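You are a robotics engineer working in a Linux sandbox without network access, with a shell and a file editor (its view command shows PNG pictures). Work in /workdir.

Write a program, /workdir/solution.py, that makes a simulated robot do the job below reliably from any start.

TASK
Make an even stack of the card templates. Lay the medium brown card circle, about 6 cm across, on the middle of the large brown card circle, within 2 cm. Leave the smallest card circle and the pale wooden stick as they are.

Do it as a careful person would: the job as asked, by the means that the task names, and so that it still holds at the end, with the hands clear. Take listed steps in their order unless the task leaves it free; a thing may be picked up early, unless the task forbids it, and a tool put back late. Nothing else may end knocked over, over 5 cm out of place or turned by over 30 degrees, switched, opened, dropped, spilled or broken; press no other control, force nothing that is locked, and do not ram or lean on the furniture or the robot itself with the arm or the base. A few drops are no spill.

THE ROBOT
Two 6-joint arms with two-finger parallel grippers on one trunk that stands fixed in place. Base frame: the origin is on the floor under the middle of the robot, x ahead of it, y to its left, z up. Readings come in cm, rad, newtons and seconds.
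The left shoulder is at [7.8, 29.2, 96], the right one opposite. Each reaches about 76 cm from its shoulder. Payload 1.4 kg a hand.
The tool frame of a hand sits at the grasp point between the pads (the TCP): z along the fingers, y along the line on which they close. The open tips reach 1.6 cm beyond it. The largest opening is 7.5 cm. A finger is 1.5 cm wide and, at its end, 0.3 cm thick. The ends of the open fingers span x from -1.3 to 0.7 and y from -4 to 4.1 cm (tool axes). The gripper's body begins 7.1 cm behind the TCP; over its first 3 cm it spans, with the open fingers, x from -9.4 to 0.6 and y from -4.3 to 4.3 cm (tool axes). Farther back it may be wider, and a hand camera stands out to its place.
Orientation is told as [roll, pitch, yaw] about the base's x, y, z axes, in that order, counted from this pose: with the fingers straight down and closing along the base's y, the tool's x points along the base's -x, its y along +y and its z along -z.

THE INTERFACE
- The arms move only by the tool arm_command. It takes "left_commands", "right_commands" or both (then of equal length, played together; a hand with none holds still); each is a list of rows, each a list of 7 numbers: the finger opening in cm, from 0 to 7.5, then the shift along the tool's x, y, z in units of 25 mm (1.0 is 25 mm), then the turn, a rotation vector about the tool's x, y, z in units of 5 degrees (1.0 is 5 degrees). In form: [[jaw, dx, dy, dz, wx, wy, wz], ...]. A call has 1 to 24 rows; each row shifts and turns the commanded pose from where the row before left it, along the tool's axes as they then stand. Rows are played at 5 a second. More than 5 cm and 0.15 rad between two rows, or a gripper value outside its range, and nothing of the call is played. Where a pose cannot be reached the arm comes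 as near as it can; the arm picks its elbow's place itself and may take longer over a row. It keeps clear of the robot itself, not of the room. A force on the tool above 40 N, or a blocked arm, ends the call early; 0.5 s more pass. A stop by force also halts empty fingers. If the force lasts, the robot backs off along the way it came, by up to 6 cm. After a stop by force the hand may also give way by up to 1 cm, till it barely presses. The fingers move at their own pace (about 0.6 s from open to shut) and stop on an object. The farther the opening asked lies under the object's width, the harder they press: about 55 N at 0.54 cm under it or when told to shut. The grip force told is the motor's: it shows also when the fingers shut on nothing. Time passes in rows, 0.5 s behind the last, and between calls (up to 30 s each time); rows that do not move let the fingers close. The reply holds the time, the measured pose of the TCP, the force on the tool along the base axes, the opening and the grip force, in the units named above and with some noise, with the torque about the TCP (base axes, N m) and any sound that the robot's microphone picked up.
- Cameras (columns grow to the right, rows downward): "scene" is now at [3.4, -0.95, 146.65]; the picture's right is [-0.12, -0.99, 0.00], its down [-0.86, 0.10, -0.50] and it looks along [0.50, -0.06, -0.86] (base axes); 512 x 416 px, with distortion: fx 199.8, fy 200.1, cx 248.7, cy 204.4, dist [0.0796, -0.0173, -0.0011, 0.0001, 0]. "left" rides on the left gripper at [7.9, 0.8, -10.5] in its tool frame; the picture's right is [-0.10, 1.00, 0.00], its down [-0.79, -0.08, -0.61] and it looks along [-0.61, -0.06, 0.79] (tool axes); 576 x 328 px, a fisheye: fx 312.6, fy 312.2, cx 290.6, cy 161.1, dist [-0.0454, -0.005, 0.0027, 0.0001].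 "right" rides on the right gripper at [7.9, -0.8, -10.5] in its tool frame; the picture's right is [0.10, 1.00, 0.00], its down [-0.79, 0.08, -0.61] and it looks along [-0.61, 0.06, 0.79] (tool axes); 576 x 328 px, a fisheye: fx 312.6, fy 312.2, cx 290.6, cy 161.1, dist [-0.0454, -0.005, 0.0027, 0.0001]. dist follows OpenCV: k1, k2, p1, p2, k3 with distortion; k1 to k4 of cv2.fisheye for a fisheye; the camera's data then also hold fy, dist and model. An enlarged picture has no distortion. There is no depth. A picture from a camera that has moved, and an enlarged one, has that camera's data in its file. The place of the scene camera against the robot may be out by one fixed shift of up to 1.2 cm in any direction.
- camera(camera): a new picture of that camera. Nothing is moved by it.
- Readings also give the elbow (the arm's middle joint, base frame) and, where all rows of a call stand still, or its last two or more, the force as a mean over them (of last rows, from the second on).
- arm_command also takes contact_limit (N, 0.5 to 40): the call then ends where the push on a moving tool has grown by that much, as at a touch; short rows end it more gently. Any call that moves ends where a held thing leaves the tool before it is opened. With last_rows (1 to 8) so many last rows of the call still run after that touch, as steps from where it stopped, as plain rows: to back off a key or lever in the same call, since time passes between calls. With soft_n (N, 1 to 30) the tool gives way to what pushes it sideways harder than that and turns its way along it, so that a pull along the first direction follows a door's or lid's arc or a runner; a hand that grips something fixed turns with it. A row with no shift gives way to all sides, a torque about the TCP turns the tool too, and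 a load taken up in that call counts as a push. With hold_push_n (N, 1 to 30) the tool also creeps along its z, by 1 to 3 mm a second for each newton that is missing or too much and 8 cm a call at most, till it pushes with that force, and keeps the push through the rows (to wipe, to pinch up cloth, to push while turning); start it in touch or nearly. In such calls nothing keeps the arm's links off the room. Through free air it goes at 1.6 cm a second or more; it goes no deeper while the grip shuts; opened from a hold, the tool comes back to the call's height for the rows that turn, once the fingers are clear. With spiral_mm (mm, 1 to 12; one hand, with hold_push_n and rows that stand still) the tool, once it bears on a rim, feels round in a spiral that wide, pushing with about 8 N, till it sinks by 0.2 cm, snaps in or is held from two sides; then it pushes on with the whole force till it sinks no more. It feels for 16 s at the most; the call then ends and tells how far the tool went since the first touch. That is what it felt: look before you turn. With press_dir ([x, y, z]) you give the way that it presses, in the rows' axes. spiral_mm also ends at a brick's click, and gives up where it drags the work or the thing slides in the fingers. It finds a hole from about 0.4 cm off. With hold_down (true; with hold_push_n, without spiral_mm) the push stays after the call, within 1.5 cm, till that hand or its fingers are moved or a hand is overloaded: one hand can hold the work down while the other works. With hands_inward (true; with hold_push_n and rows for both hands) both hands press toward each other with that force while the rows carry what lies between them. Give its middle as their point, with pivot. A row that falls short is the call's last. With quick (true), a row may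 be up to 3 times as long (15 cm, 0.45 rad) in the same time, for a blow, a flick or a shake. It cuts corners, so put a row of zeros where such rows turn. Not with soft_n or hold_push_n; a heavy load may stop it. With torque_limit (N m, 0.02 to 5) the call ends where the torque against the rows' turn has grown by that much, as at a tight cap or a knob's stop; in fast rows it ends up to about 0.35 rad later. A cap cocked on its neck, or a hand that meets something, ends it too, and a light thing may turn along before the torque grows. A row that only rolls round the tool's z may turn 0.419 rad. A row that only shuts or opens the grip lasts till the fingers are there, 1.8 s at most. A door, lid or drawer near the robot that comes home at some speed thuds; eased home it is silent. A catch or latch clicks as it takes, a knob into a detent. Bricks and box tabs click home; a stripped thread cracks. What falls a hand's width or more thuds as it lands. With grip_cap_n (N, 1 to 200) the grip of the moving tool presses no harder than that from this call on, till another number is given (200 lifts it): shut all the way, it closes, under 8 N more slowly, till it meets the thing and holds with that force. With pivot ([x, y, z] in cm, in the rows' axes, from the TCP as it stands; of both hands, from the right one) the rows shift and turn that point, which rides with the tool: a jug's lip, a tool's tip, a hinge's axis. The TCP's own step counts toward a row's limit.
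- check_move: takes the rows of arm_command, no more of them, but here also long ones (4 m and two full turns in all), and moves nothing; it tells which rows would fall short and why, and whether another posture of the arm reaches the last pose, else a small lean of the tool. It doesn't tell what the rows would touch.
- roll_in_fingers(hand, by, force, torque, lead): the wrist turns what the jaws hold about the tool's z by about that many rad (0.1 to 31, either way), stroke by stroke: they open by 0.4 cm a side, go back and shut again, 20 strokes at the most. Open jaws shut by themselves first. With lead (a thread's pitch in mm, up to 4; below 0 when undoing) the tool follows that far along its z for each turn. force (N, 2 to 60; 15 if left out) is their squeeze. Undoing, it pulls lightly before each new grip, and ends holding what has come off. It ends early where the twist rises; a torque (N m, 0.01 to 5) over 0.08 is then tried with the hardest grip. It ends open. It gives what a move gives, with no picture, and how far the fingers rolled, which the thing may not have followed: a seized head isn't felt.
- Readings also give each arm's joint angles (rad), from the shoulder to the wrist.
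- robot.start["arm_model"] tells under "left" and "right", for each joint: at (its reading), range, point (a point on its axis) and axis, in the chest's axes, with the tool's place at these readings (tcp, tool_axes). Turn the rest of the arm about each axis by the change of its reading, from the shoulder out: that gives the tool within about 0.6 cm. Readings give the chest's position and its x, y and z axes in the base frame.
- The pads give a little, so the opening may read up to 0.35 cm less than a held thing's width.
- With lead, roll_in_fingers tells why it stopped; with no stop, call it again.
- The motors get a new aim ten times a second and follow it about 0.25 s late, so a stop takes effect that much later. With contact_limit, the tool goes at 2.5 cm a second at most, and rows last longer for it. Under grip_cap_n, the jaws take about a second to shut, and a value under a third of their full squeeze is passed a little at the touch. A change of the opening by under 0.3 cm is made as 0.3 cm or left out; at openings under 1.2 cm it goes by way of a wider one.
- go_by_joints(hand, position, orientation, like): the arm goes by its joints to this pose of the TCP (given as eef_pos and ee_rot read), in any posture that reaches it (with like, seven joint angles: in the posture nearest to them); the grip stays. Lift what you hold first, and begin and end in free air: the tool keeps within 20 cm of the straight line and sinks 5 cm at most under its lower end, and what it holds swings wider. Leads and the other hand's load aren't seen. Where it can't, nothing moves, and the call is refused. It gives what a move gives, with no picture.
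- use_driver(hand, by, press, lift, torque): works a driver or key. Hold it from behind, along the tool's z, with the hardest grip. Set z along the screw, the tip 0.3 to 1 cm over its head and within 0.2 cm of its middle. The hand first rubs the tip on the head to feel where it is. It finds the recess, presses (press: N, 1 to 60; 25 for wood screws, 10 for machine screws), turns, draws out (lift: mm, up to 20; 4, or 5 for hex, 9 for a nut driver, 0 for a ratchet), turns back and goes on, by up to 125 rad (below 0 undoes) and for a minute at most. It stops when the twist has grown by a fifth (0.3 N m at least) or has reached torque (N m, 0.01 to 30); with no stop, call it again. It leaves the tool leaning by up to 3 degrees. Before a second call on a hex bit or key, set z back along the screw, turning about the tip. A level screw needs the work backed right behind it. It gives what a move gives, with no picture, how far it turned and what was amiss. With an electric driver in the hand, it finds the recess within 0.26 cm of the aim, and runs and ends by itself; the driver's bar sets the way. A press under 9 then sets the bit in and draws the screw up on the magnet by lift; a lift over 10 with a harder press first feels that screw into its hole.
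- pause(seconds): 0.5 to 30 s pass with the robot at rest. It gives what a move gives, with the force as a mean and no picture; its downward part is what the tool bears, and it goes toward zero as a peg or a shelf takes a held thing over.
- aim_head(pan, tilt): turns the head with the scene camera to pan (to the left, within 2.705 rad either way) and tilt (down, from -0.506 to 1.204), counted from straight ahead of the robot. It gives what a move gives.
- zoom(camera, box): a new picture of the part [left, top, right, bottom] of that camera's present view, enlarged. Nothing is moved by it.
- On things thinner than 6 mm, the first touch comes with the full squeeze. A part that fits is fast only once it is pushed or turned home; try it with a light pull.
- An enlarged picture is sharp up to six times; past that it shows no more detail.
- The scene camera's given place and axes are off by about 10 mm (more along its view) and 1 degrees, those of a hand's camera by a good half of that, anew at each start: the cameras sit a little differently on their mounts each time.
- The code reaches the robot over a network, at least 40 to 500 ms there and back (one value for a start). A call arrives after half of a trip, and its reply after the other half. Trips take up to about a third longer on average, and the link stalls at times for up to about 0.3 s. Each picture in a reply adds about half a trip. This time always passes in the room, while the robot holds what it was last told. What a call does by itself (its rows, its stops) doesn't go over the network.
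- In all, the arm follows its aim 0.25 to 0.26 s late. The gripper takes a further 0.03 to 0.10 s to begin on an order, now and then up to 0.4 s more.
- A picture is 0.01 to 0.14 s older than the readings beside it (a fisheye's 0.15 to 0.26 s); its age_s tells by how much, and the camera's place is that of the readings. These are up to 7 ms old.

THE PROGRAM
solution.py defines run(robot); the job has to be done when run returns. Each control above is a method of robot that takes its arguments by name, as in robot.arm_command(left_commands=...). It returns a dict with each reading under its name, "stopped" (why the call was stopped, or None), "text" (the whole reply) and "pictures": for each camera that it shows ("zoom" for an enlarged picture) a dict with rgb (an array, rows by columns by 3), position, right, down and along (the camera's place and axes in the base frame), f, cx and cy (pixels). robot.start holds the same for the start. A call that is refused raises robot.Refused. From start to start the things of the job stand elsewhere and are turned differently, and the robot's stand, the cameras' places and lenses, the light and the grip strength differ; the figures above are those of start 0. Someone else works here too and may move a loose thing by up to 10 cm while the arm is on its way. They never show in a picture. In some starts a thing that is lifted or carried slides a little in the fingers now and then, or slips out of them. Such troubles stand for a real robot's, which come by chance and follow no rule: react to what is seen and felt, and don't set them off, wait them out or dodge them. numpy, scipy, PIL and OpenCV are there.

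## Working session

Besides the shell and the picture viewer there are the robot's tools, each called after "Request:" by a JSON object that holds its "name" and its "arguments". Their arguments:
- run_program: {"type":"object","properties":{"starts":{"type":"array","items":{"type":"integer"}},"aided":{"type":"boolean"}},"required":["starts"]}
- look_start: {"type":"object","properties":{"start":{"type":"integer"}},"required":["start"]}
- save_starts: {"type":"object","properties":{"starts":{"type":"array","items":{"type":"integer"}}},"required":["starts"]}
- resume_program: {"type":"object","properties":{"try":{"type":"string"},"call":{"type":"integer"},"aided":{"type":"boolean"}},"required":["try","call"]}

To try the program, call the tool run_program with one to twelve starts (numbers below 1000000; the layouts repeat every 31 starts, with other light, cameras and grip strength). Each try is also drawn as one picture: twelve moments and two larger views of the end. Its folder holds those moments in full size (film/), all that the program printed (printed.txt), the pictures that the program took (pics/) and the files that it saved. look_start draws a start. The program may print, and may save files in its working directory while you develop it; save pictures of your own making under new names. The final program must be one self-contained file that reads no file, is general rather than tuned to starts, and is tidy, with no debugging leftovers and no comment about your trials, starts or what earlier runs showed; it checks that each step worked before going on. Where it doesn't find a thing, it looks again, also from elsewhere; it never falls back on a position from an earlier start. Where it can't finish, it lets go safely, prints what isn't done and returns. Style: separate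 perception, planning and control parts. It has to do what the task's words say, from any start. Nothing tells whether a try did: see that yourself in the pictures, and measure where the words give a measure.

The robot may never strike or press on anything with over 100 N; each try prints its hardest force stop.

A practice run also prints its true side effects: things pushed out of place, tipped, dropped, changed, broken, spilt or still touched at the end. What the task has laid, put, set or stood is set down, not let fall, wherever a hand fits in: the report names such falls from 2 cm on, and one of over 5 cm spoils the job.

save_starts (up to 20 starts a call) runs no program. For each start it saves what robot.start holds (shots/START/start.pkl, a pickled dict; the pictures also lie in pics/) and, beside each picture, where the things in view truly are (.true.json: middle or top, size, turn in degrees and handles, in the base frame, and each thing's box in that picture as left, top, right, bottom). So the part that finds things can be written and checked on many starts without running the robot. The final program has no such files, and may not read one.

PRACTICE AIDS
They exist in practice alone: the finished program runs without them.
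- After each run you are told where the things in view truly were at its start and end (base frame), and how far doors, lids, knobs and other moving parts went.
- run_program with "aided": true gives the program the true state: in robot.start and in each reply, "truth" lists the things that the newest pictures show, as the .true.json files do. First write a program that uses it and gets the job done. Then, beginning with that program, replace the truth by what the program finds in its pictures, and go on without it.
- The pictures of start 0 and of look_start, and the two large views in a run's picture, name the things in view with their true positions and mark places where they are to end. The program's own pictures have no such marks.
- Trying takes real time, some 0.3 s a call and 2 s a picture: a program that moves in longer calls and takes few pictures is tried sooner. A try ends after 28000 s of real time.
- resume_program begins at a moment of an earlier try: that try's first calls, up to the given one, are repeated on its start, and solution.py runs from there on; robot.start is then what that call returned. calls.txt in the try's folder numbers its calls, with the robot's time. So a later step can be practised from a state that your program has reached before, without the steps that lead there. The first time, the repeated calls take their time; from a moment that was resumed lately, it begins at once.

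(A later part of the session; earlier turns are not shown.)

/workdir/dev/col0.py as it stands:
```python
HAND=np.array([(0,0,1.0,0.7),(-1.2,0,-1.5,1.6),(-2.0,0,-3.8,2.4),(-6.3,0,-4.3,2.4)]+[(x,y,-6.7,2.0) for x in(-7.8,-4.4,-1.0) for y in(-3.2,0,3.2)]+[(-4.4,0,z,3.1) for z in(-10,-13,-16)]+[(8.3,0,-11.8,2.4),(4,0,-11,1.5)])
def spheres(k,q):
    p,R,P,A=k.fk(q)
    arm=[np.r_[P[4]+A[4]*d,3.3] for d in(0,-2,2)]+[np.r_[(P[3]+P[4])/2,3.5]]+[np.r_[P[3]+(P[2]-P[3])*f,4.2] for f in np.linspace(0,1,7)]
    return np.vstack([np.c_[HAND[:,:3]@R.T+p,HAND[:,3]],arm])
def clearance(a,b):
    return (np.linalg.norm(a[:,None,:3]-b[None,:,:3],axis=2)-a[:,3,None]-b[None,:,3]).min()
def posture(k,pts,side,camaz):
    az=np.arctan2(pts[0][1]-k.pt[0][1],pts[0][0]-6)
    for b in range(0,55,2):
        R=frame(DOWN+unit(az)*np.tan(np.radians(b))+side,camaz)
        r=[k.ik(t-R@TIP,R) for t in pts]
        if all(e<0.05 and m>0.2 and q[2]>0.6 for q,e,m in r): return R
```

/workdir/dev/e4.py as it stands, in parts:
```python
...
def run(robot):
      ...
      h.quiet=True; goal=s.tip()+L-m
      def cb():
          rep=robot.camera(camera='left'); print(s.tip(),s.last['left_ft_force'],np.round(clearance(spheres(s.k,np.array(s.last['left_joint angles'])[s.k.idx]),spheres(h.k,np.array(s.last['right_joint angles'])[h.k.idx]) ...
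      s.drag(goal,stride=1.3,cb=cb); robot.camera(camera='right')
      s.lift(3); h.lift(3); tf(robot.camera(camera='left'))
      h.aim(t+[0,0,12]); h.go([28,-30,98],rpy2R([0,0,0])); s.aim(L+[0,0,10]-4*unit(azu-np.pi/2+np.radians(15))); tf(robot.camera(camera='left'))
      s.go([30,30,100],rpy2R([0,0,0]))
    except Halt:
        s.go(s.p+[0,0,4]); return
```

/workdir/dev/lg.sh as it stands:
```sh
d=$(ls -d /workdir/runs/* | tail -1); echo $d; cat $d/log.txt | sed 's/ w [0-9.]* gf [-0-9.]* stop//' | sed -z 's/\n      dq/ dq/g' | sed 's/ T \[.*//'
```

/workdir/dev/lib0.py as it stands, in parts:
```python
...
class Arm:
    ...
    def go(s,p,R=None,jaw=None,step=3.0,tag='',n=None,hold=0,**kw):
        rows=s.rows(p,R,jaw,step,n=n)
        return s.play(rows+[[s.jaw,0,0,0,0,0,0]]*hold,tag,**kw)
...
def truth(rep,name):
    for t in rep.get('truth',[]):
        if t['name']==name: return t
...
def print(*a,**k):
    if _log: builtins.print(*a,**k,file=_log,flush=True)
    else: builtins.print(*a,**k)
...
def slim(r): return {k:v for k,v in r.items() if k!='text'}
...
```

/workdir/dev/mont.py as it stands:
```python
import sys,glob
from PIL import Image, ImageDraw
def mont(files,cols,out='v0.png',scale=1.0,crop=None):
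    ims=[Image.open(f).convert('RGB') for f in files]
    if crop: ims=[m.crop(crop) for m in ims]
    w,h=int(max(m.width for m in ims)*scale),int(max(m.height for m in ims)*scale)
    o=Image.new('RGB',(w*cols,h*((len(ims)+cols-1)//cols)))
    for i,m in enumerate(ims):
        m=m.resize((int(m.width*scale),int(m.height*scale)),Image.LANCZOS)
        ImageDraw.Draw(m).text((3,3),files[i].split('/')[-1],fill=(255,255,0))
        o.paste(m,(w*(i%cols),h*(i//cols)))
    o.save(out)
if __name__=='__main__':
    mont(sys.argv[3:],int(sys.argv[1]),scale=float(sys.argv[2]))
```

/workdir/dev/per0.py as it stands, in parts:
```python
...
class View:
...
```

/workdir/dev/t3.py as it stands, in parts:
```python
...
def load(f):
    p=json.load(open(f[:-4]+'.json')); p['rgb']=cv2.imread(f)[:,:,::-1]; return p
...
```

Request:
{"name": "run_program", "arguments": {"starts": [1], "aided": true}}

```text
start 1: the program ran to its end; ended at 49 s after 33 calls; force stops 0; side effects: none; picture: runs/017_start1/film.png
truly, at the start (base frame, cm): medium card circle middle [45.5, -5.7, 75.3], its own corners [[43.3, -3.5, 75.3], [43.3, -7.8, 75.3], [47.6, -7.8, 75.3], [47.7, -3.5, 75.3]], 100% lying open; large card circle middle [33.0, -15.0, 75.3], its own corners [[27.3, -9.3, 75.3], [27.3, -20.7, 75.3], [38.7, -20.7, 75.3], [38.7, -9.3, 75.3]], 100% lying open; wooden stuffing stick middle [54.2, -9.8, 75.9], turned 89.0 degrees; small card circle middle [49.6, -11.1, 75.3], its own corners [[48.2, -9.7, 75.3], [48.2, -12.5, 75.3], [50.9, -12.5, 75.3], [50.9, -9.7, 75.3]], 100% lying open; lilac felt sheet middle [31.4, 6.4, 75.4], its own corners [[21.8, 17.4, 75.3], [19.7, -4.2, 75.1], [40.6, -6.7, 75.4], [39.8, 19.8, 75.4]], 100% lying open; pink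 felt sheet middle [32.2, 17.8, 75.4], its own corners [[20.7, 26.0, 75.1], [19.6, 12.8, 75.1], [39.0, 5.4, 75.5], [42.0, 32.1, 75.2]], 100% lying open; metal ruler middle [36.1, -28.3, 75.1], turned 14.0 degrees; cutting mat middle [39.6, 0.6, 75.1], turned -90.0 degrees; short pencil middle [44.5, 4.5, 75.7], turned -78.0 degrees; purple felt offcut middle [50.6, 12.2, 75.5], its own corners [[47.3, 22.8, 75.4], [45.4, 2.1, 75.4], [57.5, -1.3, 75.4], [50.2, 25.2, 75.3]], 100% lying open; small white felt dot middle [36.5, -38.5, 75.1], its own corners [[35.1, -37.1, 75.1], [35.1, -39.9, 75.1], [37.9, -39.9, 75.1], [37.9, -37.1, 75.1]], 100% lying open; pink felt circle middle [30.0, -37.5, 75.1], its own corners [[27.9, -35.4, 75.1], [27.9, -39.6, 75.1], [32.1, -39.6, 75.1], [32.1, -35.4, 75.1]], 100% lying open; drawing compass middle [55.1, 14.9, 75.7], turned -90.0 degrees; doll leg middle [47.4, 29.6, 77.1], turned to -0.0 degrees (shut -12.0, open 85.0); pink felt circle middle [22.8, -38.0, 75.1], its own corners [[20.7, -35.9, 75.1], [20.7, -40.1, 75.1], [24.9, -40.1, 75.1], [24.9, -35.9, 75.1]], 100% lying open; blue felt offcut middle [37.1, 36.1, 75.1], its own corners [[27.6, 31.6, 75.1], [25.5, 26.8, 75.1], [43.6, 28.7, 75.1], [44.7, 54.1, 75.1]], 100% lying open
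truly, at the end (base frame, cm): medium card circle middle [41.8, -11.4, 75.4], its own corners [[39.3, -9.8, 75.4], [40.1, -14.0, 75.4], [44.4, -13.1, 75.4], [43.5, -8.9, 75.3]], 100% lying open; large card circle middle [33.0, -15.0, 75.3], its own corners [[27.3, -9.3, 75.3], [27.3, -20.8, 75.3], [38.7, -20.8, 75.3], [38.7, -9.3, 75.3]], 100% lying open; wooden stuffing stick middle [54.2, -9.8, 75.9], turned 89.0 degrees; cutting mat middle [39.6, 0.6, 75.1], turned -90.0 degrees; short pencil middle [44.5, 4.5, 75.7], turned -78.0 degrees; lilac felt sheet middle [31.4, 6.4, 75.4], its own corners [[21.8, 17.4, 75.3], [19.7, -4.2, 75.1], [40.6, -6.7, 75.4], [39.8, 19.7, 75.4]], 100% lying open; metal ruler middle [36.1, -28.3, 75.1], turned 14.0 degrees; purple felt offcut middle [50.6, 12.2, 75.5], its own corners [[47.3, 22.8, 75.4], [45.4, 2.1, 75.4], [57.5, -1.3, 75.4], [50.2, 25.2, 75.3]], 100% lying open; pink felt circle middle [30.0, -37.5, 75.1], its own corners [[27.9, -35.4, 75.1], [27.9, -39.6, 75.1], [32.1, -39.6, 75.1], [32.1, -35.4, 75.1]], 100% lying open; pink felt circle middle [22.8, -38.0, 75.1], its own corners [[20.7, -35.9, 75.1], [20.7, -40.1, 75.1], [24.9, -40.1, 75.1], [24.9, -35.9, 75.1]], 100% lying open; brass pattern weight middle [66.0, 1.9, 75.4], turned -76.0 degrees; drawing compass middle [55.1, 14.9, 75.7], turned -90.0 degrees; small white felt dot middle [36.5, -38.5, 75.1], its own corners [[35.1, -37.1, 75.1], [35.1, -39.9, 75.1], [37.9, -39.9, 75.1], [37.9, -37.1, 75.1]], 100% lying open; lilac felt circle middle [30.0, -44.5, 75.1], its own corners [[27.9, -42.4, 75.1], [27.9, -46.6, 75.1], [32.1, -46.6, 75.1], [32.1, -42.4, 75.1]], 100% lying open; lilac felt circle middle [22.8, -45.0, 75.1], its own corners [[20.7, -42.9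, 75.1], [20.7, -47.1, 75.1], [24.9, -47.1, 75.1], [24.9, -42.9, 75.1]], 100% lying open; glass chess rook middle [66.0, 8.4, 77.5], turned -90.0 degrees
truly, parts that move: doll leg turns from -12 (shut) to 85 (open) degrees: -0 at the start, -0 to -0 on the way, -0 at the end; doll ear turns from -60 (shut) to 60 (open) degrees: 0.1 at the start, 0.1 to 0.1 on the way, 0.1 at the end; near doll arm turns from -40 (shut) to 170 (open) degrees: 0 at the start, 0 to 0 on the way, 0 at the end
```

```bash
cd /workdir; bash dev/lg.sh | cut -c1-420
```

```text
/workdir/runs/017_start1
   HALT clock: 47.9|left_eef_pos: [45.28, -9.2, 74.92]|left_ee_rot: [-0.293, -0.253, -0.675]|left_ft_force: [1.8, 2.0, 6.6]|left_torque: [-0.12, -0.07, -0.11]|left_grip_width: 0.0|left_grasp_force: 40.0|left_joint angles: [0.696, 1.51, 0.0, 0.262, 1.11, 1.283, 0.021]|left_elbow: [27.69, 11.8, 97.61]|left ha |cmd [44.51 -9.66 72.88] meas [45.28 -9.2  74.92]
```

```bash
cd /workdir; sed -i 's/q\[2\]>0.6/q[2]>0.95/' dev/col0.py; python3 - <<'E'
s=open('dev/e4.py').read()
s=s.replace("        s.go(s.p+[0,0,4]); return","        s.go(s.p+[0,0,4])\n    pickle.dump(REC,open('rec.pkl','wb'))")
open('dev/e4.py','w').write(s)
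E
cat dev/lib0.py dev/per0.py dev/fin0.py dev/col0.py dev/e4.py > solution.py
```

```text
(no output)
```

Request:
{"name": "run_program", "arguments": {"starts": [1], "aided": true}}

```text
start 1: the program ran to its end; ended at 87 s after 63 calls; force stops 0; side effects: none; picture: runs/018_start1/film.png
truly, at the start (base frame, cm): medium card circle middle [45.5, -5.7, 75.3], its own corners [[43.3, -3.5, 75.3], [43.3, -7.8, 75.3], [47.6, -7.8, 75.3], [47.7, -3.5, 75.3]], 100% lying open; large card circle middle [33.0, -15.0, 75.3], its own corners [[27.3, -9.3, 75.3], [27.3, -20.7, 75.3], [38.7, -20.7, 75.3], [38.7, -9.3, 75.3]], 100% lying open; wooden stuffing stick middle [54.2, -9.8, 75.9], turned 89.0 degrees; small card circle middle [49.6, -11.1, 75.3], its own corners [[48.2, -9.7, 75.3], [48.2, -12.5, 75.3], [50.9, -12.5, 75.3], [50.9, -9.7, 75.3]], 100% lying open; lilac felt sheet middle [31.4, 6.4, 75.4], its own corners [[21.8, 17.4, 75.3], [19.7, -4.2, 75.1], [40.6, -6.7, 75.4], [39.8, 19.8, 75.4]], 100% lying open; pink felt sheet middle [32.2, 17.8, 75.4], its own corners [[20.7, 26.0, 75.1], [19.6, 12.8, 75.1], [39.0, 5.4, 75.5], [42.0, 32.1, 75.2]], 100% lying open; metal ruler middle [36.1, -28.3, 75.1], turned 14.0 degrees; cutting mat middle [39.6, 0.6, 75.1], turned -90.0 degrees; short pencil middle [44.5, 4.5, 75.7], turned -78.0 degrees; purple felt offcut middle [50.6, 12.2, 75.5], its own corners [[47.3, 22.8, 75.4], [45.4, 2.1, 75.4], [57.5, -1.3, 75.4], [50.2, 25.2, 75.3]], 100% lying open; small white felt dot middle [36.5, -38.5, 75.1], its own corners [[35.1, -37.1, 75.1], [35.1, -39.9, 75.1], [37.9, -39.9, 75.1], [37.9, -37.1, 75.1]], 100% lying open; pink felt circle middle [30.0, -37.5, 75.1], its own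 corners [[27.9, -35.4, 75.1], [27.9, -39.6, 75.1], [32.1, -39.6, 75.1], [32.1, -35.4, 75.1]], 100% lying open; drawing compass middle [55.1, 14.9, 75.7], turned -90.0 degrees; doll leg middle [47.4, 29.6, 77.1], turned to -0.0 degrees (shut -12.0, open 85.0); pink felt circle middle [22.8, -38.0, 75.1], its own corners [[20.7, -35.9, 75.1], [20.7, -40.1, 75.1], [24.9, -40.1, 75.1], [24.9, -35.9, 75.1]], 100% lying open; blue felt offcut middle [37.1, 36.1, 75.1], its own corners [[27.6, 31.6, 75.1], [25.5, 26.8, 75.1], [43.6, 28.7, 75.1], [44.7, 54.1, 75.1]], 100% lying open
truly, at the end (base frame, cm): medium card circle middle [34.7, -14.2, 75.4], its own corners [[32.2, -12.4, 75.4], [32.9, -16.6, 75.4], [37.2, -16.0, 75.4], [36.5, -11.7, 75.4]], 100% lying open; large card circle middle [34.3, -13.8, 75.3], its own corners [[28.7, -8.1, 75.3], [28.6, -19.5, 75.3], [40.0, -19.6, 75.3], [40.1, -8.2, 75.3]], 100% lying open; wooden stuffing stick middle [54.2, -9.8, 75.9], turned 89.0 degrees; small card circle middle [49.6, -11.1, 75.3], its own corners [[48.2, -9.7, 75.3], [48.2, -12.5, 75.3], [50.9, -12.5, 75.3], [50.9, -9.7, 75.3]], 100% lying open; pink felt circle middle [30.0, -37.5, 75.1], its own corners [[27.9, -35.4, 75.1], [27.9, -39.6, 75.1], [32.1, -39.6, 75.1], [32.1, -35.4, 75.1]], 100% lying open; metal ruler middle [36.1, -28.3, 75.1], turned 14.0 degrees; pink felt circle middle [22.8, -38.0, 75.1], its own corners [[20.7, -35.9, 75.1], [20.7, -40.1, 75.1], [24.9, -40.1, 75.1], [24.9, -35.9, 75.1]], 100% lying open; small white felt dot middle [36.5, -38.5, 75.1], its own corners [[35.1, -37.1, 75.1], [35.1, -39.9, 75.1], [37.9, -39.9, 75.1], [37.9, -37.1, 75.1]], 100% lying open; blue felt offcut middle [37.1, 36.1, 75.1], its own corners [[27.6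, 31.6, 75.1], [25.5, 26.8, 75.1], [43.6, 28.7, 75.1], [44.7, 54.1, 75.1]], 100% lying open; pink felt sheet middle [32.2, 17.8, 75.4], its own corners [[20.7, 26.0, 75.1], [19.6, 12.8, 75.1], [39.0, 5.4, 75.5], [42.0, 32.1, 75.2]], 100% lying open; lilac felt circle middle [30.0, -44.5, 75.1], its own corners [[27.9, -42.4, 75.1], [27.9, -46.6, 75.1], [32.1, -46.6, 75.1], [32.1, -42.4, 75.1]], 100% lying open; doll ear middle [49.5, 49.0, 97.3], turned to 1.0 degrees (shut -60.0, open 60.0); lilac felt circle middle [22.8, -45.0, 75.1], its own corners [[20.7, -42.9, 75.1], [20.7, -47.1, 75.1], [24.9, -47.1, 75.1], [24.9, -42.9, 75.1]], 100% lying open; doll leg middle [47.4, 29.6, 77.1], turned to -0.0 degrees (shut -12.0, open 85.0); near doll arm middle [46.5, 44.5, 81.7], turned to 0.0 degrees (shut -40.0, open 170.0); rolled felt strip middle [35.7, 46.9, 76.3], its own corners [[37.3, 46.2, 77.4], [36.4, 45.6, 75.2], [34.5, 48.0, 75.4], [35.3, 48.6, 77.5]], 30% lying open
truly, parts that move: doll leg turns from -12 (shut) to 85 (open) degrees: -0 at the start, -0 to -0 on the way, -0 at the end; doll ear turns from -60 (shut) to 60 (open) degrees: 0.1 at the start, 0.1 to 1 on the way, 1 at the end; near doll arm turns from -40 (shut) to 170 (open) degrees: 0 at the start, 0 to 0 on the way, 0 at the end; compass leg turns from 8 (shut) to 90 (open) degrees: 48.1 at the start, 48.1 to 48.1 on the way, 48.1 at the end
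```

```bash
cd /workdir; bash dev/lg.sh | cut -c1-420
```

```text
/workdir/runs/018_start1
e 2.5 N 10 g 55 58 tries 2 rel [-2.53  0.09] F [-3.3, 7.4, 10.9] Lmoved 0.0 dist 10.64 z 75.4
   M [41.6, -11.8, 75.4] 75.5 3 L [33.0, -15.0, 75.3] 75.3 0 dist 9.18
  tip [ 27.93 -18.12  87.48] cmdtip [ 27.88 -18.14  87.3 ] q [ 0.12 -0.41  2.65  0.51  1.31  1.55] dq [  2  -4   9 -10   4   3] F [5.0, -1.5, 0.6]
  tip [ 28.3  -18.07  78.86] cmdtip [ 27.88 -18.14  78.3 ] q [ 0.12 -0.03  2.86 -0.09  1.31  1.55] dq [  4  20  12 -20   4   3] F [0.7, -1.0, 3.5]
  tip [ 27.37 -18.2   76.46] cmdtip [ 27.4  -18.2   76.16] q [ 0.12  0.12  2.9  -0.25  1.31  1.55] dq [  2  20   2 -23   1   3] F [-0.8, -1.3, 1.5]
  tip [ 27.64 -18.22  76.26] cmdtip [ 27.91 -18.13  76.16] q [ 0.12  0.14  2.89 -0.25  1.31  1.55] dq [  6  12  -6 -12   4   4] F [-1.9, 1.2, 2.4]
  tip [ 27.93 -18.15  76.29] cmdtip [ 28.16 -18.05  76.16] q [ 0.12  0.14  2.88 -0.25  1.31  1.55] dq [  7  12  -7 -10   5   7] F [-2.1, -0.3, 1.9]
  tip [ 29.02 -17.07  76.19] cmdtip [ 28.16 -18.05  74.56] q [ 0.12  0.24  2.88 -0.4   1.25  1.55] dq [ 9 41 -1 14 65  4] F [-4.2, -2.2, 15.5]
  tip [ 29.02 -16.94  76.23] cmdtip [ 27.78 -17.63  75.23] q [ 0.17  0.19  2.86 -0.31  1.32  1.6 ] dq [ 3 12  5 41 32 -2] F [-0.2, -0.8, 0.5]
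holder [-5.03 -3.25 -0.  ] [-5.12 -3.14  0.  ]
  tip [ 29.01 -17.05  76.15] cmdtip [ 27.02 -18.13  74.73] q [ 0.17  0.18  2.85 -0.29  1.33  1.6 ] dq [ 7 12 14 58 54 -2] F [2.1, 1.0, 2.0]
   M [41.3, -11.7, 75.4] 75.6 1 L [34.4, -13.8, 75.3] 75.3 0 dist 7.21
[43.06 -9.7  75.25] [6.8, -4.9, 1.5] 12.0   M [40.5, -12.0, 75.5] 75.7 2 L [34.4, -13.9, 75.3] 75.3 -1 dist 6.39
[ 41.92 -10.08  75.27] [1.9, 0.8, 2.6] 11.0   M [39.4, -12.4, 75.4] 75.4 3 L [34.4, -13.9, 75.3] 75.3 -1 dist 5.22
[ 40.57 -10.57  75.3 ] [7.7, -5.0, 1.2] 9.8   M [38.1, -13.0, 75.4] 75.4 5 L [34.4, -13.9, 75.3] 75.3 -1 dist 3.81
[ 39.39 -10.9   75.27] [5.7, -3.0, 1.6] 8.7   M [36.9, -13.4, 75.4] 75.4 6 L [34.3, -13.9, 75.3] 75.3 0 dist 2.65
[ 38.03 -11.44  75.29] [5.5, -2.7, 2.0] 7.6   M [35.5, -14.0, 75.4] 75.4 5 L [34.3, -13.9, 75.3] 75.3 0 dist 1.21
[ 37.26 -11.67  75.28] [5.1, -3.1, 2.5] 6.9   M [34.7, -14.2, 75.4] 75.4 6 L [34.3, -13.9, 75.3] 75.3 0 dist 0.51
   M [34.7, -14.2, 75.4] 75.4 7 L [34.3, -13.8, 75.3] 75.3 0 dist 0.57
   M [34.7, -14.2, 75.4] 75.4 7 L [34.3, -13.8, 75.3] 75.3 0 dist 0.57
```

```bash
cd /workdir; ls runs/018_start1/pics/*.png | sed 's/.*\///' | tr '\n' ' '; cd runs/018_start1/pics; L=($(ls *_left.png)); R=($(ls *_right.png)); python3 /workdir/dev/mont.py 2 1.0 ${L[3]} ${L[6]} ${L[8]} ${L[-3]} ${R[-1]} ${L[-1]}; mv v0.png /workdir/v0.png
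```

```text
000_left.png 000_right.png 000_scene.png 003_scene.png 013_left.png 023_left.png 028_left.png 033_left.png 036_left.png 046_right.png 048_right.png 051_left.png 053_left.png 055_left.png 058_left.png 060_left.png 062_left.png 063_right.png 069_left.png 075_left.png 
```

View /workdir/v0.png

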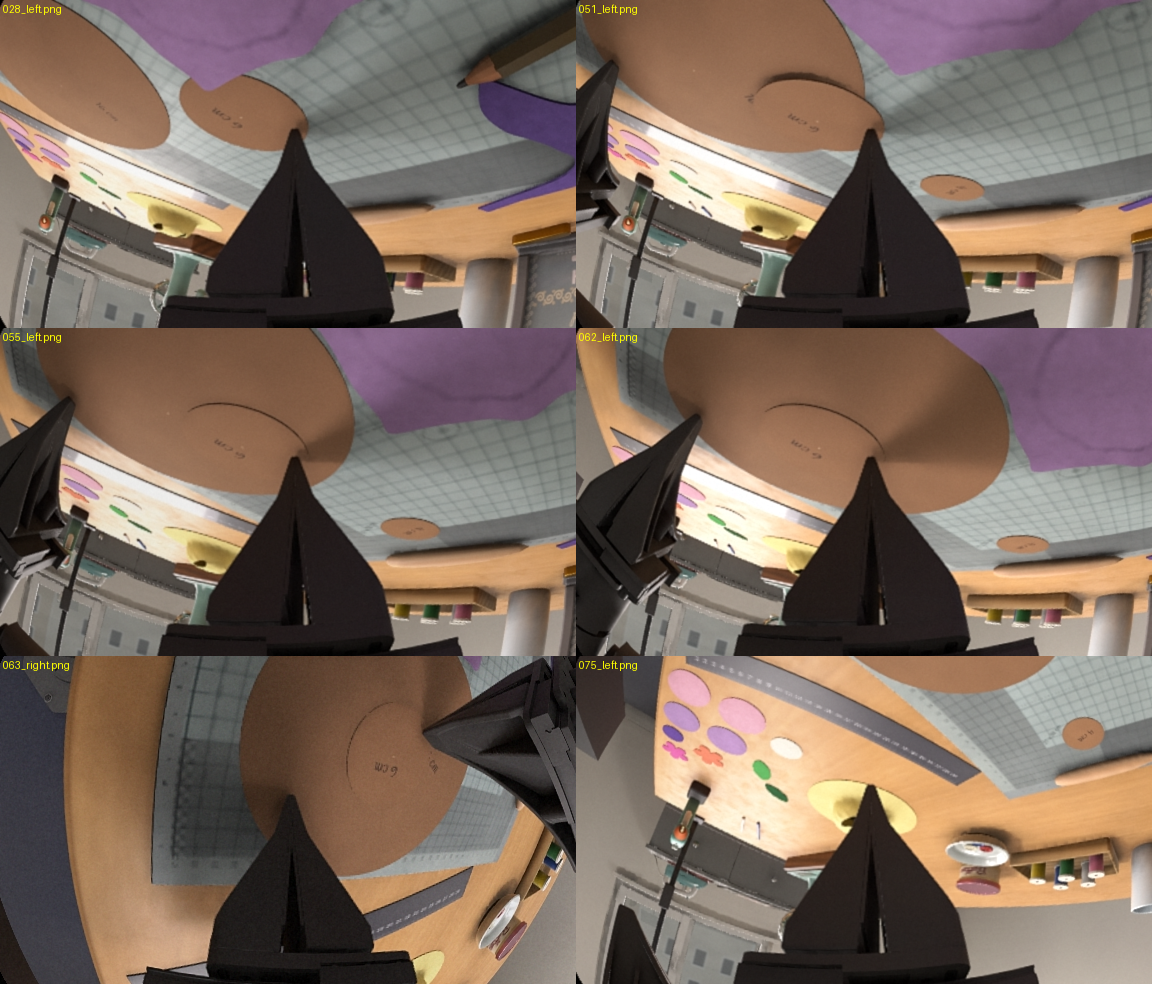

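```bash
cd /workdir; ls runs/*/pics/*zoom*.png; cat $(ls runs/*/pics/*zoom*.json | head -1); echo; cat runs/018_start1/pics/062_left.json; python3 - <<'E'
import pickle,numpy as np
for n in range(16):
    s=pickle.load(open(f'/workdir/shots/{n}/start.pkl','rb')); p=s['pictures']['scene']
    print(n,s['head pan, tilt'],np.round(p['position'],1),round(p['f']),s['left_eef_pos'],s['right_eef_pos'],s['chest position'])
E
```

```text
runs/005_start1/pics/006_zoom.png
runs/005_start1/pics/008_zoom.png
runs/005_start1/pics/011_zoom.png
runs/005_start1/pics/018_zoom.png
runs/005_start1/pics/021_zoom.png
runs/005_start1/pics/023_zoom.png
runs/005_start1/pics/031_zoom.png
runs/005_start1/pics/033_zoom.png
runs/005_start1/pics/035_zoom.png
runs/006_start1/pics/006_zoom.png
runs/006_start1/pics/009_zoom.png
runs/006_start1/pics/011_zoom.png
runs/006_start1/pics/013_zoom.png
runs/006_start1/pics/016_zoom.png
runs/006_start1/pics/018_zoom.png
runs/006_start1/pics/021_zoom.png
runs/006_start1/pics/023_zoom.png
runs/006_start1/pics/025_zoom.png
runs/006_start1/pics/028_zoom.png
runs/006_start1/pics/030_zoom.png
runs/006_start1/pics/033_zoom.png
runs/006_start1/pics/035_zoom.png
runs/007_start1/pics/038_zoom.png
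runs/008_start1/pics/052_zoom.png
runs/008_start1/pics/059_zoom.png
runs/009_start1/pics/063_zoom.png
runs/011_start9/pics/005_zoom.png
runs/011_start9/pics/008_zoom.png
runs/012_start9/pics/039_zoom.png
{"position": [36.84, -11.51, 84.32], "right": [-0.5932, 0.8043, -0.036], "down": [0.4049, 0.3367, 0.8501], "along": [0.6958, 0.4897, -0.5254], "f": 986.4, "cx": 200.3, "cy": 396.2, "age_s": 0.193}
{"position": [30.8, -1.44, 82.83], "right": [0.7472, 0.6268, -0.2206], "down": [0.4459, -0.2268, 0.8659], "along": [0.4928, -0.7453, -0.449], "f": 312.6, "cx": 290.6, "cy": 161.1, "fy": 312.2, "dist": [-0.0454, -0.005, 0.0027, 0.0001], "model": "fisheye", "age_s": 0.178}0 [-0.119, 1.044] [  3.4  -1.  146.6] 200 [36.85, 13.79, 91.68] [26.05, -7.88, 99.45] [0.0, 0.02, 96.0]
1 [-0.003, 0.953] [  4.2  -0.  147.4] 188 [31.19, 11.47, 93.91] [36.75, -14.4, 91.6] [0.0, 0.0, 95.99]
2 [0.4, 1.108] [  2.3   2.9 146.1] 253 [28.89, 16.64, 98.15] [26.62, -6.26, 99.68] [0.01, 0.01, 96.01]
3 [0.141, 0.955] [  4.1   1.2 147.4] 241 [38.83, 21.7, 91.56] [32.19, -8.49, 91.62] [0.0, -0.0, 96.0]
4 [-0.279, 1.089] [  2.7  -2.1 146.3] 200 [31.2, 11.93, 97.1] [30.44, -13.78, 97.88] [0.0, 0.0, 95.99]
5 [-0.267, 0.927] [  4.1  -2.4 147.6] 214 [29.86, 15.19, 100.71] [35.49, -17.39, 91.6] [-0.0, -0.01, 95.99]
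6 [-0.03, 0.888] [  4.7  -0.3 148. ] 226 [29.43, 15.63, 98.05] [26.86, -5.68, 99.55] [-0.02, -0.0, 96.0]
7 [-0.436, 1.152] [  1.8  -3.  145.8] 260 [26.21, 6.67, 100.16] [30.09, -14.3, 98.08] [0.01, -0.01, 95.99]
8 [0.145, 0.953] [  4.1   1.3 147.4] 233 [35.31, 24.24, 94.55] [33.06, -4.85, 91.6] [-0.0, -0.0, 95.99]
9 [-0.236, 0.895] [  4.4  -2.2 147.9] 215 [35.13, 17.92, 95.21] [26.47, -6.45, 98.14] [0.01, 0.01, 96.02]
10 [-0.021, 1.07] [  3.2  -0.2 146.4] 233 [37.22, 22.3, 91.56] [26.55, -7.33, 100.77] [0.02, 0.01, 96.0]
11 [0.164, 0.972] [  4.    1.4 147.2] 194 [35.01, 18.02, 94.8] [31.79, -9.82, 96.33] [0.01, -0.01, 96.0]
12 [0.38, 1.187] [  1.6   2.5 145.6] 199 [33.58, 20.95, 97.85] [27.09, -2.9, 97.33] [-0.02, -0.0, 96.0]
13 [-0.068, 1.201] [  2.   -0.4 145.5] 196 [29.63, 15.17, 98.83] [32.17, -8.67, 91.67] [-0.03, 0.01, 95.99]
14 [-0.284, 1.173] [  2.   -1.9 145.7] 202 [30.18, 14.37, 98.48] [35.17, -17.81, 96.02] [-0.0, -0.01, 96.0]
15 [-0.276, 0.99] [  3.6  -2.3 147.1] 218 [30.03, 14.83, 98.71] [36.6, -14.56, 91.64] [0.01, -0.01, 96.01]
```

```bash
cd /workdir; cat > dev/e5.py <<'E'
def run(robot):
    out={}
    for side,y in(('left',32),('right',-32)):
        r=robot.go_by_joints(hand=side,position=[27,y,100],orientation=[0,0,0]); print(r['clock'],r[side+'_eef_pos'],r[side+'_ee_rot'],r['stopped'])
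    r=robot.aim_head(pan=0,tilt=1.05); print(r['clock'],list(r.get('pictures',{})))
    r=robot.camera(camera='scene'); v=View(r['pictures']['scene']); out['scene']=slim(r)
    L=np.array(truth(r,'large card circle')['centre'])
    for name,c,h in(('wide',np.array([42,0,75.]),32),('near',L+[6,4,0],17),('top',L,10)):
        px=v.px(c); k=h*v.K[0,0]/np.linalg.norm(c-v.o)
        r=robot.zoom(camera='scene',box=[int(px[0]-k),int(px[1]-k),int(px[0]+k),int(px[1]+k)]); out[name]=slim(r); print(name,k,r['pictures']['zoom']['rgb'].shape)
    r=robot.arm_command(left_commands=[[0,0,0,0,0,0,0]]*3); print(r['left_eef_pos'],r['left_ee_rot'])
    pickle.dump(out,open('survey.pkl','wb'))
E
cat dev/lib0.py dev/per0.py dev/e5.py > solution.py
```

```text
(no output)
```

Request:
{"name": "run_program", "arguments": {"starts": [2,7,10], "aided": true}}

```text
start 2: the program ran to its end; ended at 6 s after 8 calls; force stops 0; side effects: none; picture: runs/019_start2/film.png
truly, at the start (base frame, cm): medium card circle middle [50.5, 9.3, 75.3], its own corners [[48.3, 11.5, 75.3], [48.3, 7.2, 75.3], [52.7, 7.2, 75.3], [52.7, 11.5, 75.3]], 100% lying open; large card circle middle [38.0, 0.0, 75.3], its own corners [[32.3, 5.7, 75.3], [32.3, -5.7, 75.3], [43.7, -5.7, 75.3], [43.7, 5.7, 75.3]], 100% lying open; wooden stuffing stick middle [48.2, -0.7, 75.9], turned -97.0 degrees; small card circle middle [54.6, 3.9, 75.3], its own corners [[53.2, 5.3, 75.3], [53.2, 2.5, 75.3], [55.9, 2.5, 75.3], [55.9, 5.3, 75.3]], 100% lying open; lilac felt sheet middle [36.4, 21.4, 75.4], its own corners [[26.8, 32.4, 75.3], [24.7, 10.8, 75.1], [45.6, 8.3, 75.4], [44.8, 34.8, 75.4]], 100% lying open; cutting mat middle [44.6, 15.6, 75.1], turned -90.0 degrees; pink felt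 sheet middle [37.2, 32.8, 75.4], its own corners [[25.8, 41.0, 75.1], [24.6, 27.8, 75.1], [44.0, 20.4, 75.5], [47.0, 47.1, 75.2]], 100% lying open; metal ruler middle [41.1, -13.3, 75.1], turned 14.0 degrees; pink felt circle middle [27.8, -23.0, 75.1], its own corners [[25.7, -20.9, 75.1], [25.7, -25.1, 75.1], [29.9, -25.1, 75.1], [29.9, -20.9, 75.1]], 100% lying open; short pencil middle [49.5, 19.5, 75.7], turned -78.0 degrees; pink felt circle middle [35.0, -22.5, 75.1], its own corners [[32.9, -20.4, 75.1], [32.9, -24.6, 75.1], [37.1, -24.6, 75.1], [37.1, -20.4, 75.1]], 100% lying open; small white felt dot middle [41.5, -23.5, 75.1], its own corners [[40.1, -22.1, 75.1], [40.1, -24.9, 75.1], [42.9, -24.9, 75.1], [42.9, -22.1, 75.1]], 100% lying open; lilac felt circle middle [27.8, -30.0, 75.1], its own corners [[25.7, -27.9, 75.1], [25.7, -32.1, 75.1], [29.9, -32.1, 75.1], [29.9, -27.9, 75.1]], 100% lying open; lilac felt circle middle [35.0, -29.5, 75.1], its own corners [[32.9, -27.4, 75.1], [32.9, -31.6, 75.1], [37.1, -31.6, 75.1], [37.1, -27.4, 75.1]], 100% lying open; purple felt offcut middle [55.6, 27.2, 75.5], its own corners [[52.3, 37.8, 75.4], [50.4, 17.1, 75.4], [62.5, 13.7, 75.4], [55.2, 40.2, 75.3]], 100% lying open; light felt leaf middle [41.5, -32.1, 75.1], its own corners [[40.2, -29.6, 75.1], [40.8, -33.4, 75.1], [42.8, -34.5, 75.1], [42.2, -30.6, 75.1]], 100% lying open
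truly, at the end (base frame, cm): medium card circle middle [50.5, 9.3, 75.3], its own corners [[48.3, 11.5, 75.3], [48.3, 7.2, 75.3], [52.7, 7.2, 75.3], [52.7, 11.5, 75.3]], 100% lying open; large card circle middle [38.0, 0.0, 75.3], its own corners [[32.3, 5.7, 75.3], [32.3, -5.7, 75.3], [43.7, -5.7, 75.3], [43.7, 5.7, 75.3]], 100% lying open; wooden stuffing stick middle [48.2, -0.7, 75.9], turned -97.0 degrees; small card circle middle [54.6, 3.9, 75.3], its own corners [[53.2, 5.3, 75.3], [53.2, 2.5, 75.3], [55.9, 2.5, 75.3], [55.9, 5.3, 75.3]], 100% lying open; lilac felt circle middle [27.8, -30.0, 75.1], its own corners [[25.7, -27.9, 75.1], [25.7, -32.1, 75.1], [29.9, -32.1, 75.1], [29.9, -27.9, 75.1]], 100% lying open; small purple felt dot middle [27.0, -36.0, 75.1], its own corners [[25.6, -34.6, 75.1], [25.6, -37.4, 75.1], [28.4, -37.4, 75.1], [28.4, -34.6, 75.1]], 100% lying open; glue gun switch middle [35.0, -53.0, 87.6], slid to 0.0 (shut 0.0, open 1.2); coral felt flower middle [33.8, -36.8, 75.1], its own corners [[32.1, -34.5, 75.1], [31.0, -37.7, 75.1], [36.6, -37.7, 75.1], [35.5, -34.5, 75.1]], 100% lying open; lilac felt circle middle [35.0, -29.5, 75.1], its own corners [[32.9, -27.4, 75.1], [32.9, -31.6, 75.1], [37.1, -31.6, 75.1], [37.1, -27.4, 75.1]], 100% lying open; pink felt sheet middle [37.2, 32.8, 75.4], its own corners [[25.8, 41.0, 75.1], [24.6, 27.8, 75.1], [44.0, 20.4, 75.5], [47.0, 47.1, 75.2]], 100% lying open; pink felt circle middle [27.8, -23.0, 75.1], its own corners [[25.7, -20.9, 75.1], [25.7, -25.1, 75.1], [29.9, -25.1, 75.1], [29.9, -20.9, 75.1]], 100% lying open; pink felt flower middle [28.0, -42.0, 75.1], its own corners [[26.3, -39.7, 75.1], [25.2, -42.9, 75.1], [30.7, -42.9, 75.1], [29.7, -39.7, 75.1]], 100% lying open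; glue gun trigger middle [35.0, -51.2, 82.1], slid to -0.0 (shut 0.0, open 1.2); pink felt circle middle [35.0, -22.5, 75.1], its own corners [[32.9, -20.4, 75.1], [32.9, -24.6, 75.1], [37.1, -24.6, 75.1], [37.1, -20.4, 75.1]], 100% lying open; lilac felt sheet middle [36.4, 21.4, 75.4], its own corners [[26.8, 32.4, 75.3], [24.7, 10.8, 75.1], [45.6, 8.3, 75.4], [44.8, 34.8, 75.4]], 100% lying open; light felt leaf middle [41.5, -32.1, 75.1], its own corners [[40.2, -29.6, 75.1], [40.8, -33.4, 75.1], [42.8, -34.5, 75.1], [42.2, -30.6, 75.1]], 100% lying open
truly, parts that move: doll leg turns from -12 (shut) to 85 (open) degrees: -0 at the start, -0 to -0 on the way, -0 at the end; glue gun switch slides from 0 (shut) to 12 (open) mm: 0 at the start, 0 to 0 on the way, 0 at the end; glue gun trigger slides from 0 (shut) to 12 (open) mm: -0 at the start, -0 to -0 on the way, -0 at the end

start 7: the program ran to its end; ended at 8 s after 8 calls; force stops 0; side effects: none; picture: runs/019_start7/film.png
truly, at the start (base frame, cm): medium card circle middle [45.5, -5.7, 75.3], its own corners [[43.3, -3.5, 75.3], [43.3, -7.8, 75.3], [47.6, -7.8, 75.3], [47.7, -3.5, 75.3]], 100% lying open; large card circle middle [33.0, -15.0, 75.3], its own corners [[27.3, -9.3, 75.3], [27.3, -20.7, 75.3], [38.7, -20.7, 75.3], [38.7, -9.3, 75.3]], 100% lying open; wooden stuffing stick middle [48.0, -13.8, 75.9], turned -163.0 degrees; small card circle middle [49.6, -11.1, 75.3], its own corners [[48.2, -9.7, 75.3], [48.2, -12.5, 75.3], [50.9, -12.5, 75.3], [50.9, -9.7, 75.3]], 100% lying open; lilac felt sheet middle [31.4, 6.4, 75.4], its own corners [[21.8, 17.4, 75.3], [19.7, -4.2, 75.1], [40.6, -6.7, 75.4], [39.8, 19.8, 75.4]], 100% lying open; metal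 ruler middle [36.1, -28.3, 75.1], turned 14.0 degrees; pink felt sheet middle [32.2, 17.8, 75.4], its own corners [[20.7, 26.0, 75.1], [19.6, 12.8, 75.1], [39.0, 5.4, 75.5], [42.0, 32.1, 75.2]], 100% lying open; cutting mat middle [39.6, 0.6, 75.1], turned -90.0 degrees; short pencil middle [44.5, 4.5, 75.7], turned -78.0 degrees; pink felt circle middle [30.0, -37.5, 75.1], its own corners [[27.9, -35.4, 75.1], [27.9, -39.6, 75.1], [32.1, -39.6, 75.1], [32.1, -35.4, 75.1]], 100% lying open; pink felt circle middle [22.8, -38.0, 75.1], its own corners [[20.7, -35.9, 75.1], [20.7, -40.1, 75.1], [24.9, -40.1, 75.1], [24.9, -35.9, 75.1]], 100% lying open; small white felt dot middle [36.5, -38.5, 75.1], its own corners [[35.1, -37.1, 75.1], [35.1, -39.9, 75.1], [37.9, -39.9, 75.1], [37.9, -37.1, 75.1]], 100% lying open; purple felt offcut middle [50.6, 12.2, 75.5], its own corners [[47.3, 22.8, 75.4], [45.4, 2.1, 75.4], [57.5, -1.3, 75.4], [50.2, 25.2, 75.3]], 100% lying open; lilac felt circle middle [30.0, -44.5, 75.1], its own corners [[27.9, -42.4, 75.1], [27.9, -46.6, 75.1], [32.1, -46.6, 75.1], [32.1, -42.4, 75.1]], 100% lying open; drawing compass middle [55.1, 14.9, 75.7], turned -90.0 degrees; lilac felt circle middle [22.8, -45.0, 75.1], its own corners [[20.7, -42.9, 75.1], [20.7, -47.1, 75.1], [24.9, -47.1, 75.1], [24.9, -42.9, 75.1]], 100% lying open
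truly, at the end (base frame, cm): medium card circle middle [45.5, -5.7, 75.3], its own corners [[43.3, -3.5, 75.3], [43.3, -7.8, 75.3], [47.6, -7.8, 75.3], [47.7, -3.5, 75.3]], 100% lying open; large card circle middle [33.0, -15.0, 75.3], its own corners [[27.3, -9.3, 75.3], [27.3, -20.7, 75.3], [38.7, -20.7, 75.3], [38.7, -9.3, 75.3]], 100% lying open; wooden stuffing stick middle [48.0, -13.8, 75.9], turned -163.0 degrees; small card circle middle [49.6, -11.1, 75.3], its own corners [[48.2, -9.7, 75.3], [48.2, -12.5, 75.3], [50.9, -12.5, 75.3], [50.9, -9.7, 75.3]], 100% lying open; pink felt circle middle [30.0, -37.5, 75.1], its own corners [[27.9, -35.4, 75.1], [27.9, -39.6, 75.1], [32.1, -39.6, 75.1], [32.1, -35.4, 75.1]], 100% lying open; pink felt circle middle [22.8, -38.0, 75.1], its own corners [[20.7, -35.9, 75.1], [20.7, -40.1, 75.1], [24.9, -40.1, 75.1], [24.9, -35.9, 75.1]], 100% lying open; metal ruler middle [36.1, -28.3, 75.1], turned 14.0 degrees; blue felt offcut middle [37.1, 36.1, 75.1], its own corners [[27.6, 31.6, 75.1], [25.5, 26.8, 75.1], [43.6, 28.7, 75.1], [44.7, 54.1, 75.1]], 100% lying open; small white felt dot middle [36.5, -38.5, 75.1], its own corners [[35.1, -37.1, 75.1], [35.1, -39.9, 75.1], [37.9, -39.9, 75.1], [37.9, -37.1, 75.1]], 100% lying open; lilac felt circle middle [30.0, -44.5, 75.1], its own corners [[27.9, -42.4, 75.1], [27.9, -46.6, 75.1], [32.1, -46.6, 75.1], [32.1, -42.4, 75.1]], 100% lying open; doll ear middle [49.6, 48.9, 97.4], turned to 0.1 degrees (shut -60.0, open 60.0); lilac felt circle middle [22.8, -45.0, 75.1], its own corners [[20.7, -42.9, 75.1], [20.7, -47.1, 75.1], [24.9, -47.1, 75.1], [24.9, -42.9, 75.1]], 100% lying open; pink felt sheet middle [32.2, 17.8, 75.4], its own corners [[20.7, 26.0, 75.1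], [19.6, 12.8, 75.1], [39.0, 5.4, 75.5], [42.0, 32.1, 75.2]], 100% lying open; rolled felt strip middle [35.7, 46.9, 76.3], its own corners [[37.3, 46.2, 77.4], [36.4, 45.6, 75.2], [34.5, 48.0, 75.4], [35.3, 48.6, 77.5]], 30% lying open; near doll arm middle [46.5, 44.5, 81.7], turned to 0.0 degrees (shut -40.0, open 170.0); light felt leaf middle [36.5, -47.1, 75.1], its own corners [[35.1, -44.5, 75.1], [35.8, -48.4, 75.1], [37.8, -49.5, 75.1], [37.2, -45.6, 75.1]], 100% lying open
truly, parts that move: doll ear turns from -60 (shut) to 60 (open) degrees: 0.1 at the start, 0.1 to 0.1 on the way, 0.1 at the end; near doll arm turns from -40 (shut) to 170 (open) degrees: 0 at the start, 0 to 0 on the way, 0 at the end; doll leg turns from -12 (shut) to 85 (open) degrees: -0 at the start, -0 to -0 on the way, -0 at the end

start 10: the program ran to its end; ended at 6 s after 8 calls; force stops 0; side effects: none; picture: runs/019_start10/film.png
truly, at the start (base frame, cm): medium card circle middle [50.5, 4.3, 75.3], its own corners [[48.3, 6.5, 75.3], [48.3, 2.2, 75.3], [52.7, 2.2, 75.3], [52.7, 6.5, 75.3]], 100% lying open; large card circle middle [38.0, -5.0, 75.3], its own corners [[32.3, 0.7, 75.3], [32.3, -10.7, 75.3], [43.7, -10.7, 75.3], [43.7, 0.7, 75.3]], 100% lying open; wooden stuffing stick middle [55.1, -3.5, 75.9], turned 42.0 degrees; small card circle middle [54.6, -1.1, 75.3], its own corners [[53.2, 0.3, 75.3], [53.2, -2.5, 75.3], [55.9, -2.5, 75.3], [55.9, 0.3, 75.3]], 100% lying open; pink felt sheet middle [37.2, 27.8, 75.4], its own corners [[25.7, 36.0, 75.1], [24.6, 22.8, 75.1], [44.0, 15.4, 75.5], [47.0, 42.1, 75.2]], 100% lying open; lilac felt sheet middle [36.4, 16.4, 75.4], its own corners [[26.8, 27.4, 75.3], [24.7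, 5.8, 75.1], [45.6, 3.3, 75.4], [44.8, 29.8, 75.4]], 100% lying open; short pencil middle [49.5, 14.5, 75.7], turned -78.0 degrees; cutting mat middle [44.6, 10.6, 75.1], turned -90.0 degrees; purple felt offcut middle [55.6, 22.2, 75.5], its own corners [[52.3, 32.8, 75.4], [50.4, 12.1, 75.4], [62.5, 8.7, 75.4], [55.2, 35.2, 75.3]], 100% lying open; doll leg middle [52.4, 39.6, 77.1], turned to -0.0 degrees (shut -12.0, open 85.0); drawing compass middle [60.1, 24.9, 75.7], turned -90.0 degrees; blue felt offcut middle [42.1, 46.1, 75.1], its own corners [[32.7, 41.6, 75.1], [30.5, 36.8, 75.1], [48.6, 38.7, 75.1], [49.7, 64.1, 75.1]], 100% lying open; metal ruler middle [41.1, -18.3, 75.1], turned 14.0 degrees; doll leg middle [61.1, 38.5, 77.1], turned to -0.1 degrees (shut -12.0, open 85.0); pink felt circle middle [27.8, -28.0, 75.1], its own corners [[25.7, -25.9, 75.1], [25.7, -30.1, 75.1], [29.9, -30.1, 75.1], [29.9, -25.9, 75.1]], 100% lying open; pink felt circle middle [35.0, -27.5, 75.1], its own corners [[32.9, -25.4, 75.1], [32.9, -29.6, 75.1], [37.1, -29.6, 75.1], [37.1, -25.4, 75.1]], 100% lying open
truly, at the end (base frame, cm): medium card circle middle [50.5, 4.3, 75.3], its own corners [[48.3, 6.5, 75.3], [48.3, 2.2, 75.3], [52.7, 2.2, 75.3], [52.7, 6.5, 75.3]], 100% lying open; large card circle middle [38.0, -5.0, 75.3], its own corners [[32.3, 0.7, 75.3], [32.3, -10.7, 75.3], [43.7, -10.7, 75.3], [43.7, 0.7, 75.3]], 100% lying open; wooden stuffing stick middle [55.1, -3.5, 75.9], turned 42.0 degrees; small card circle middle [54.6, -1.1, 75.3], its own corners [[53.2, 0.3, 75.3], [53.2, -2.5, 75.3], [55.9, -2.5, 75.3], [55.9, 0.3, 75.3]], 100% lying open; lilac felt circle middle [27.8, -35.0, 75.1], its own corners [[25.7, -32.9, 75.1], [25.7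, -37.1, 75.1], [29.9, -37.1, 75.1], [29.9, -32.9, 75.1]], 100% lying open; pink felt circle middle [27.8, -28.0, 75.1], its own corners [[25.7, -25.9, 75.1], [25.7, -30.1, 75.1], [29.9, -30.1, 75.1], [29.9, -25.9, 75.1]], 100% lying open; lilac felt circle middle [35.0, -34.5, 75.1], its own corners [[32.9, -32.4, 75.1], [32.9, -36.6, 75.1], [37.1, -36.6, 75.1], [37.1, -32.4, 75.1]], 100% lying open; small purple felt dot middle [27.0, -41.0, 75.1], its own corners [[25.6, -39.6, 75.1], [25.6, -42.4, 75.1], [28.4, -42.4, 75.1], [28.4, -39.6, 75.1]], 100% lying open; pink felt circle middle [35.0, -27.5, 75.1], its own corners [[32.9, -25.4, 75.1], [32.9, -29.6, 75.1], [37.1, -29.6, 75.1], [37.1, -25.4, 75.1]], 100% lying open; pink felt sheet middle [37.2, 27.8, 75.4], its own corners [[25.7, 36.0, 75.1], [24.6, 22.8, 75.1], [44.0, 15.4, 75.5], [47.0, 42.1, 75.2]], 100% lying open; coral felt flower middle [33.8, -41.8, 75.1], its own corners [[32.1, -39.5, 75.1], [31.0, -42.7, 75.1], [36.5, -42.7, 75.1], [35.5, -39.5, 75.1]], 100% lying open; pink felt flower middle [28.0, -47.0, 75.1], its own corners [[26.3, -44.7, 75.1], [25.2, -47.9, 75.1], [30.7, -47.9, 75.1], [29.7, -44.7, 75.1]], 100% lying open; small white felt dot middle [41.5, -28.5, 75.1], its own corners [[40.1, -27.1, 75.1], [40.1, -29.9, 75.1], [42.9, -29.9, 75.1], [42.9, -27.1, 75.1]], 100% lying open; light felt leaf middle [41.5, -37.1, 75.1], its own corners [[40.2, -34.6, 75.1], [40.8, -38.4, 75.1], [42.8, -39.5, 75.1], [42.2, -35.6, 75.1]], 100% lying open; glue gun switch middle [35.0, -58.0, 87.6], slid to 0.0 (shut 0.0, open 1.2); lilac felt sheet middle [36.4, 16.4, 75.4], its own corners [[26.8, 27.4, 75.3], [24.7, 5.8, 75.1], [45.6, 3.3, 75.4], [44.8, 29.8, 75.4]], 100% lying open
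truly, parts that move: doll leg turns from -12 (shut) to 85 (open) degrees: -0 at the start, -0 to -0 on the way, -0 at the end; doll leg turns from -12 (shut) to 85 (open) degrees: -0.1 at the start, -0.1 to -0.1 on the way, -0.1 at the end; doll leg turns from -12 (shut) to 85 (open) degrees: -0 at the start, -0 to -0 on the way, -0 at the end; near doll arm turns from -40 (shut) to 170 (open) degrees: 0 at the start, 0 to 0 on the way, 0 at the end; glue gun trigger slides from 0 (shut) to 12 (open) mm: -0 at the start, -0 to -0 on the way, -0 at the end; glue gun switch slides from 0 (shut) to 12 (open) mm: 0 at the start, 0 to 0 on the way, 0 at the end
```

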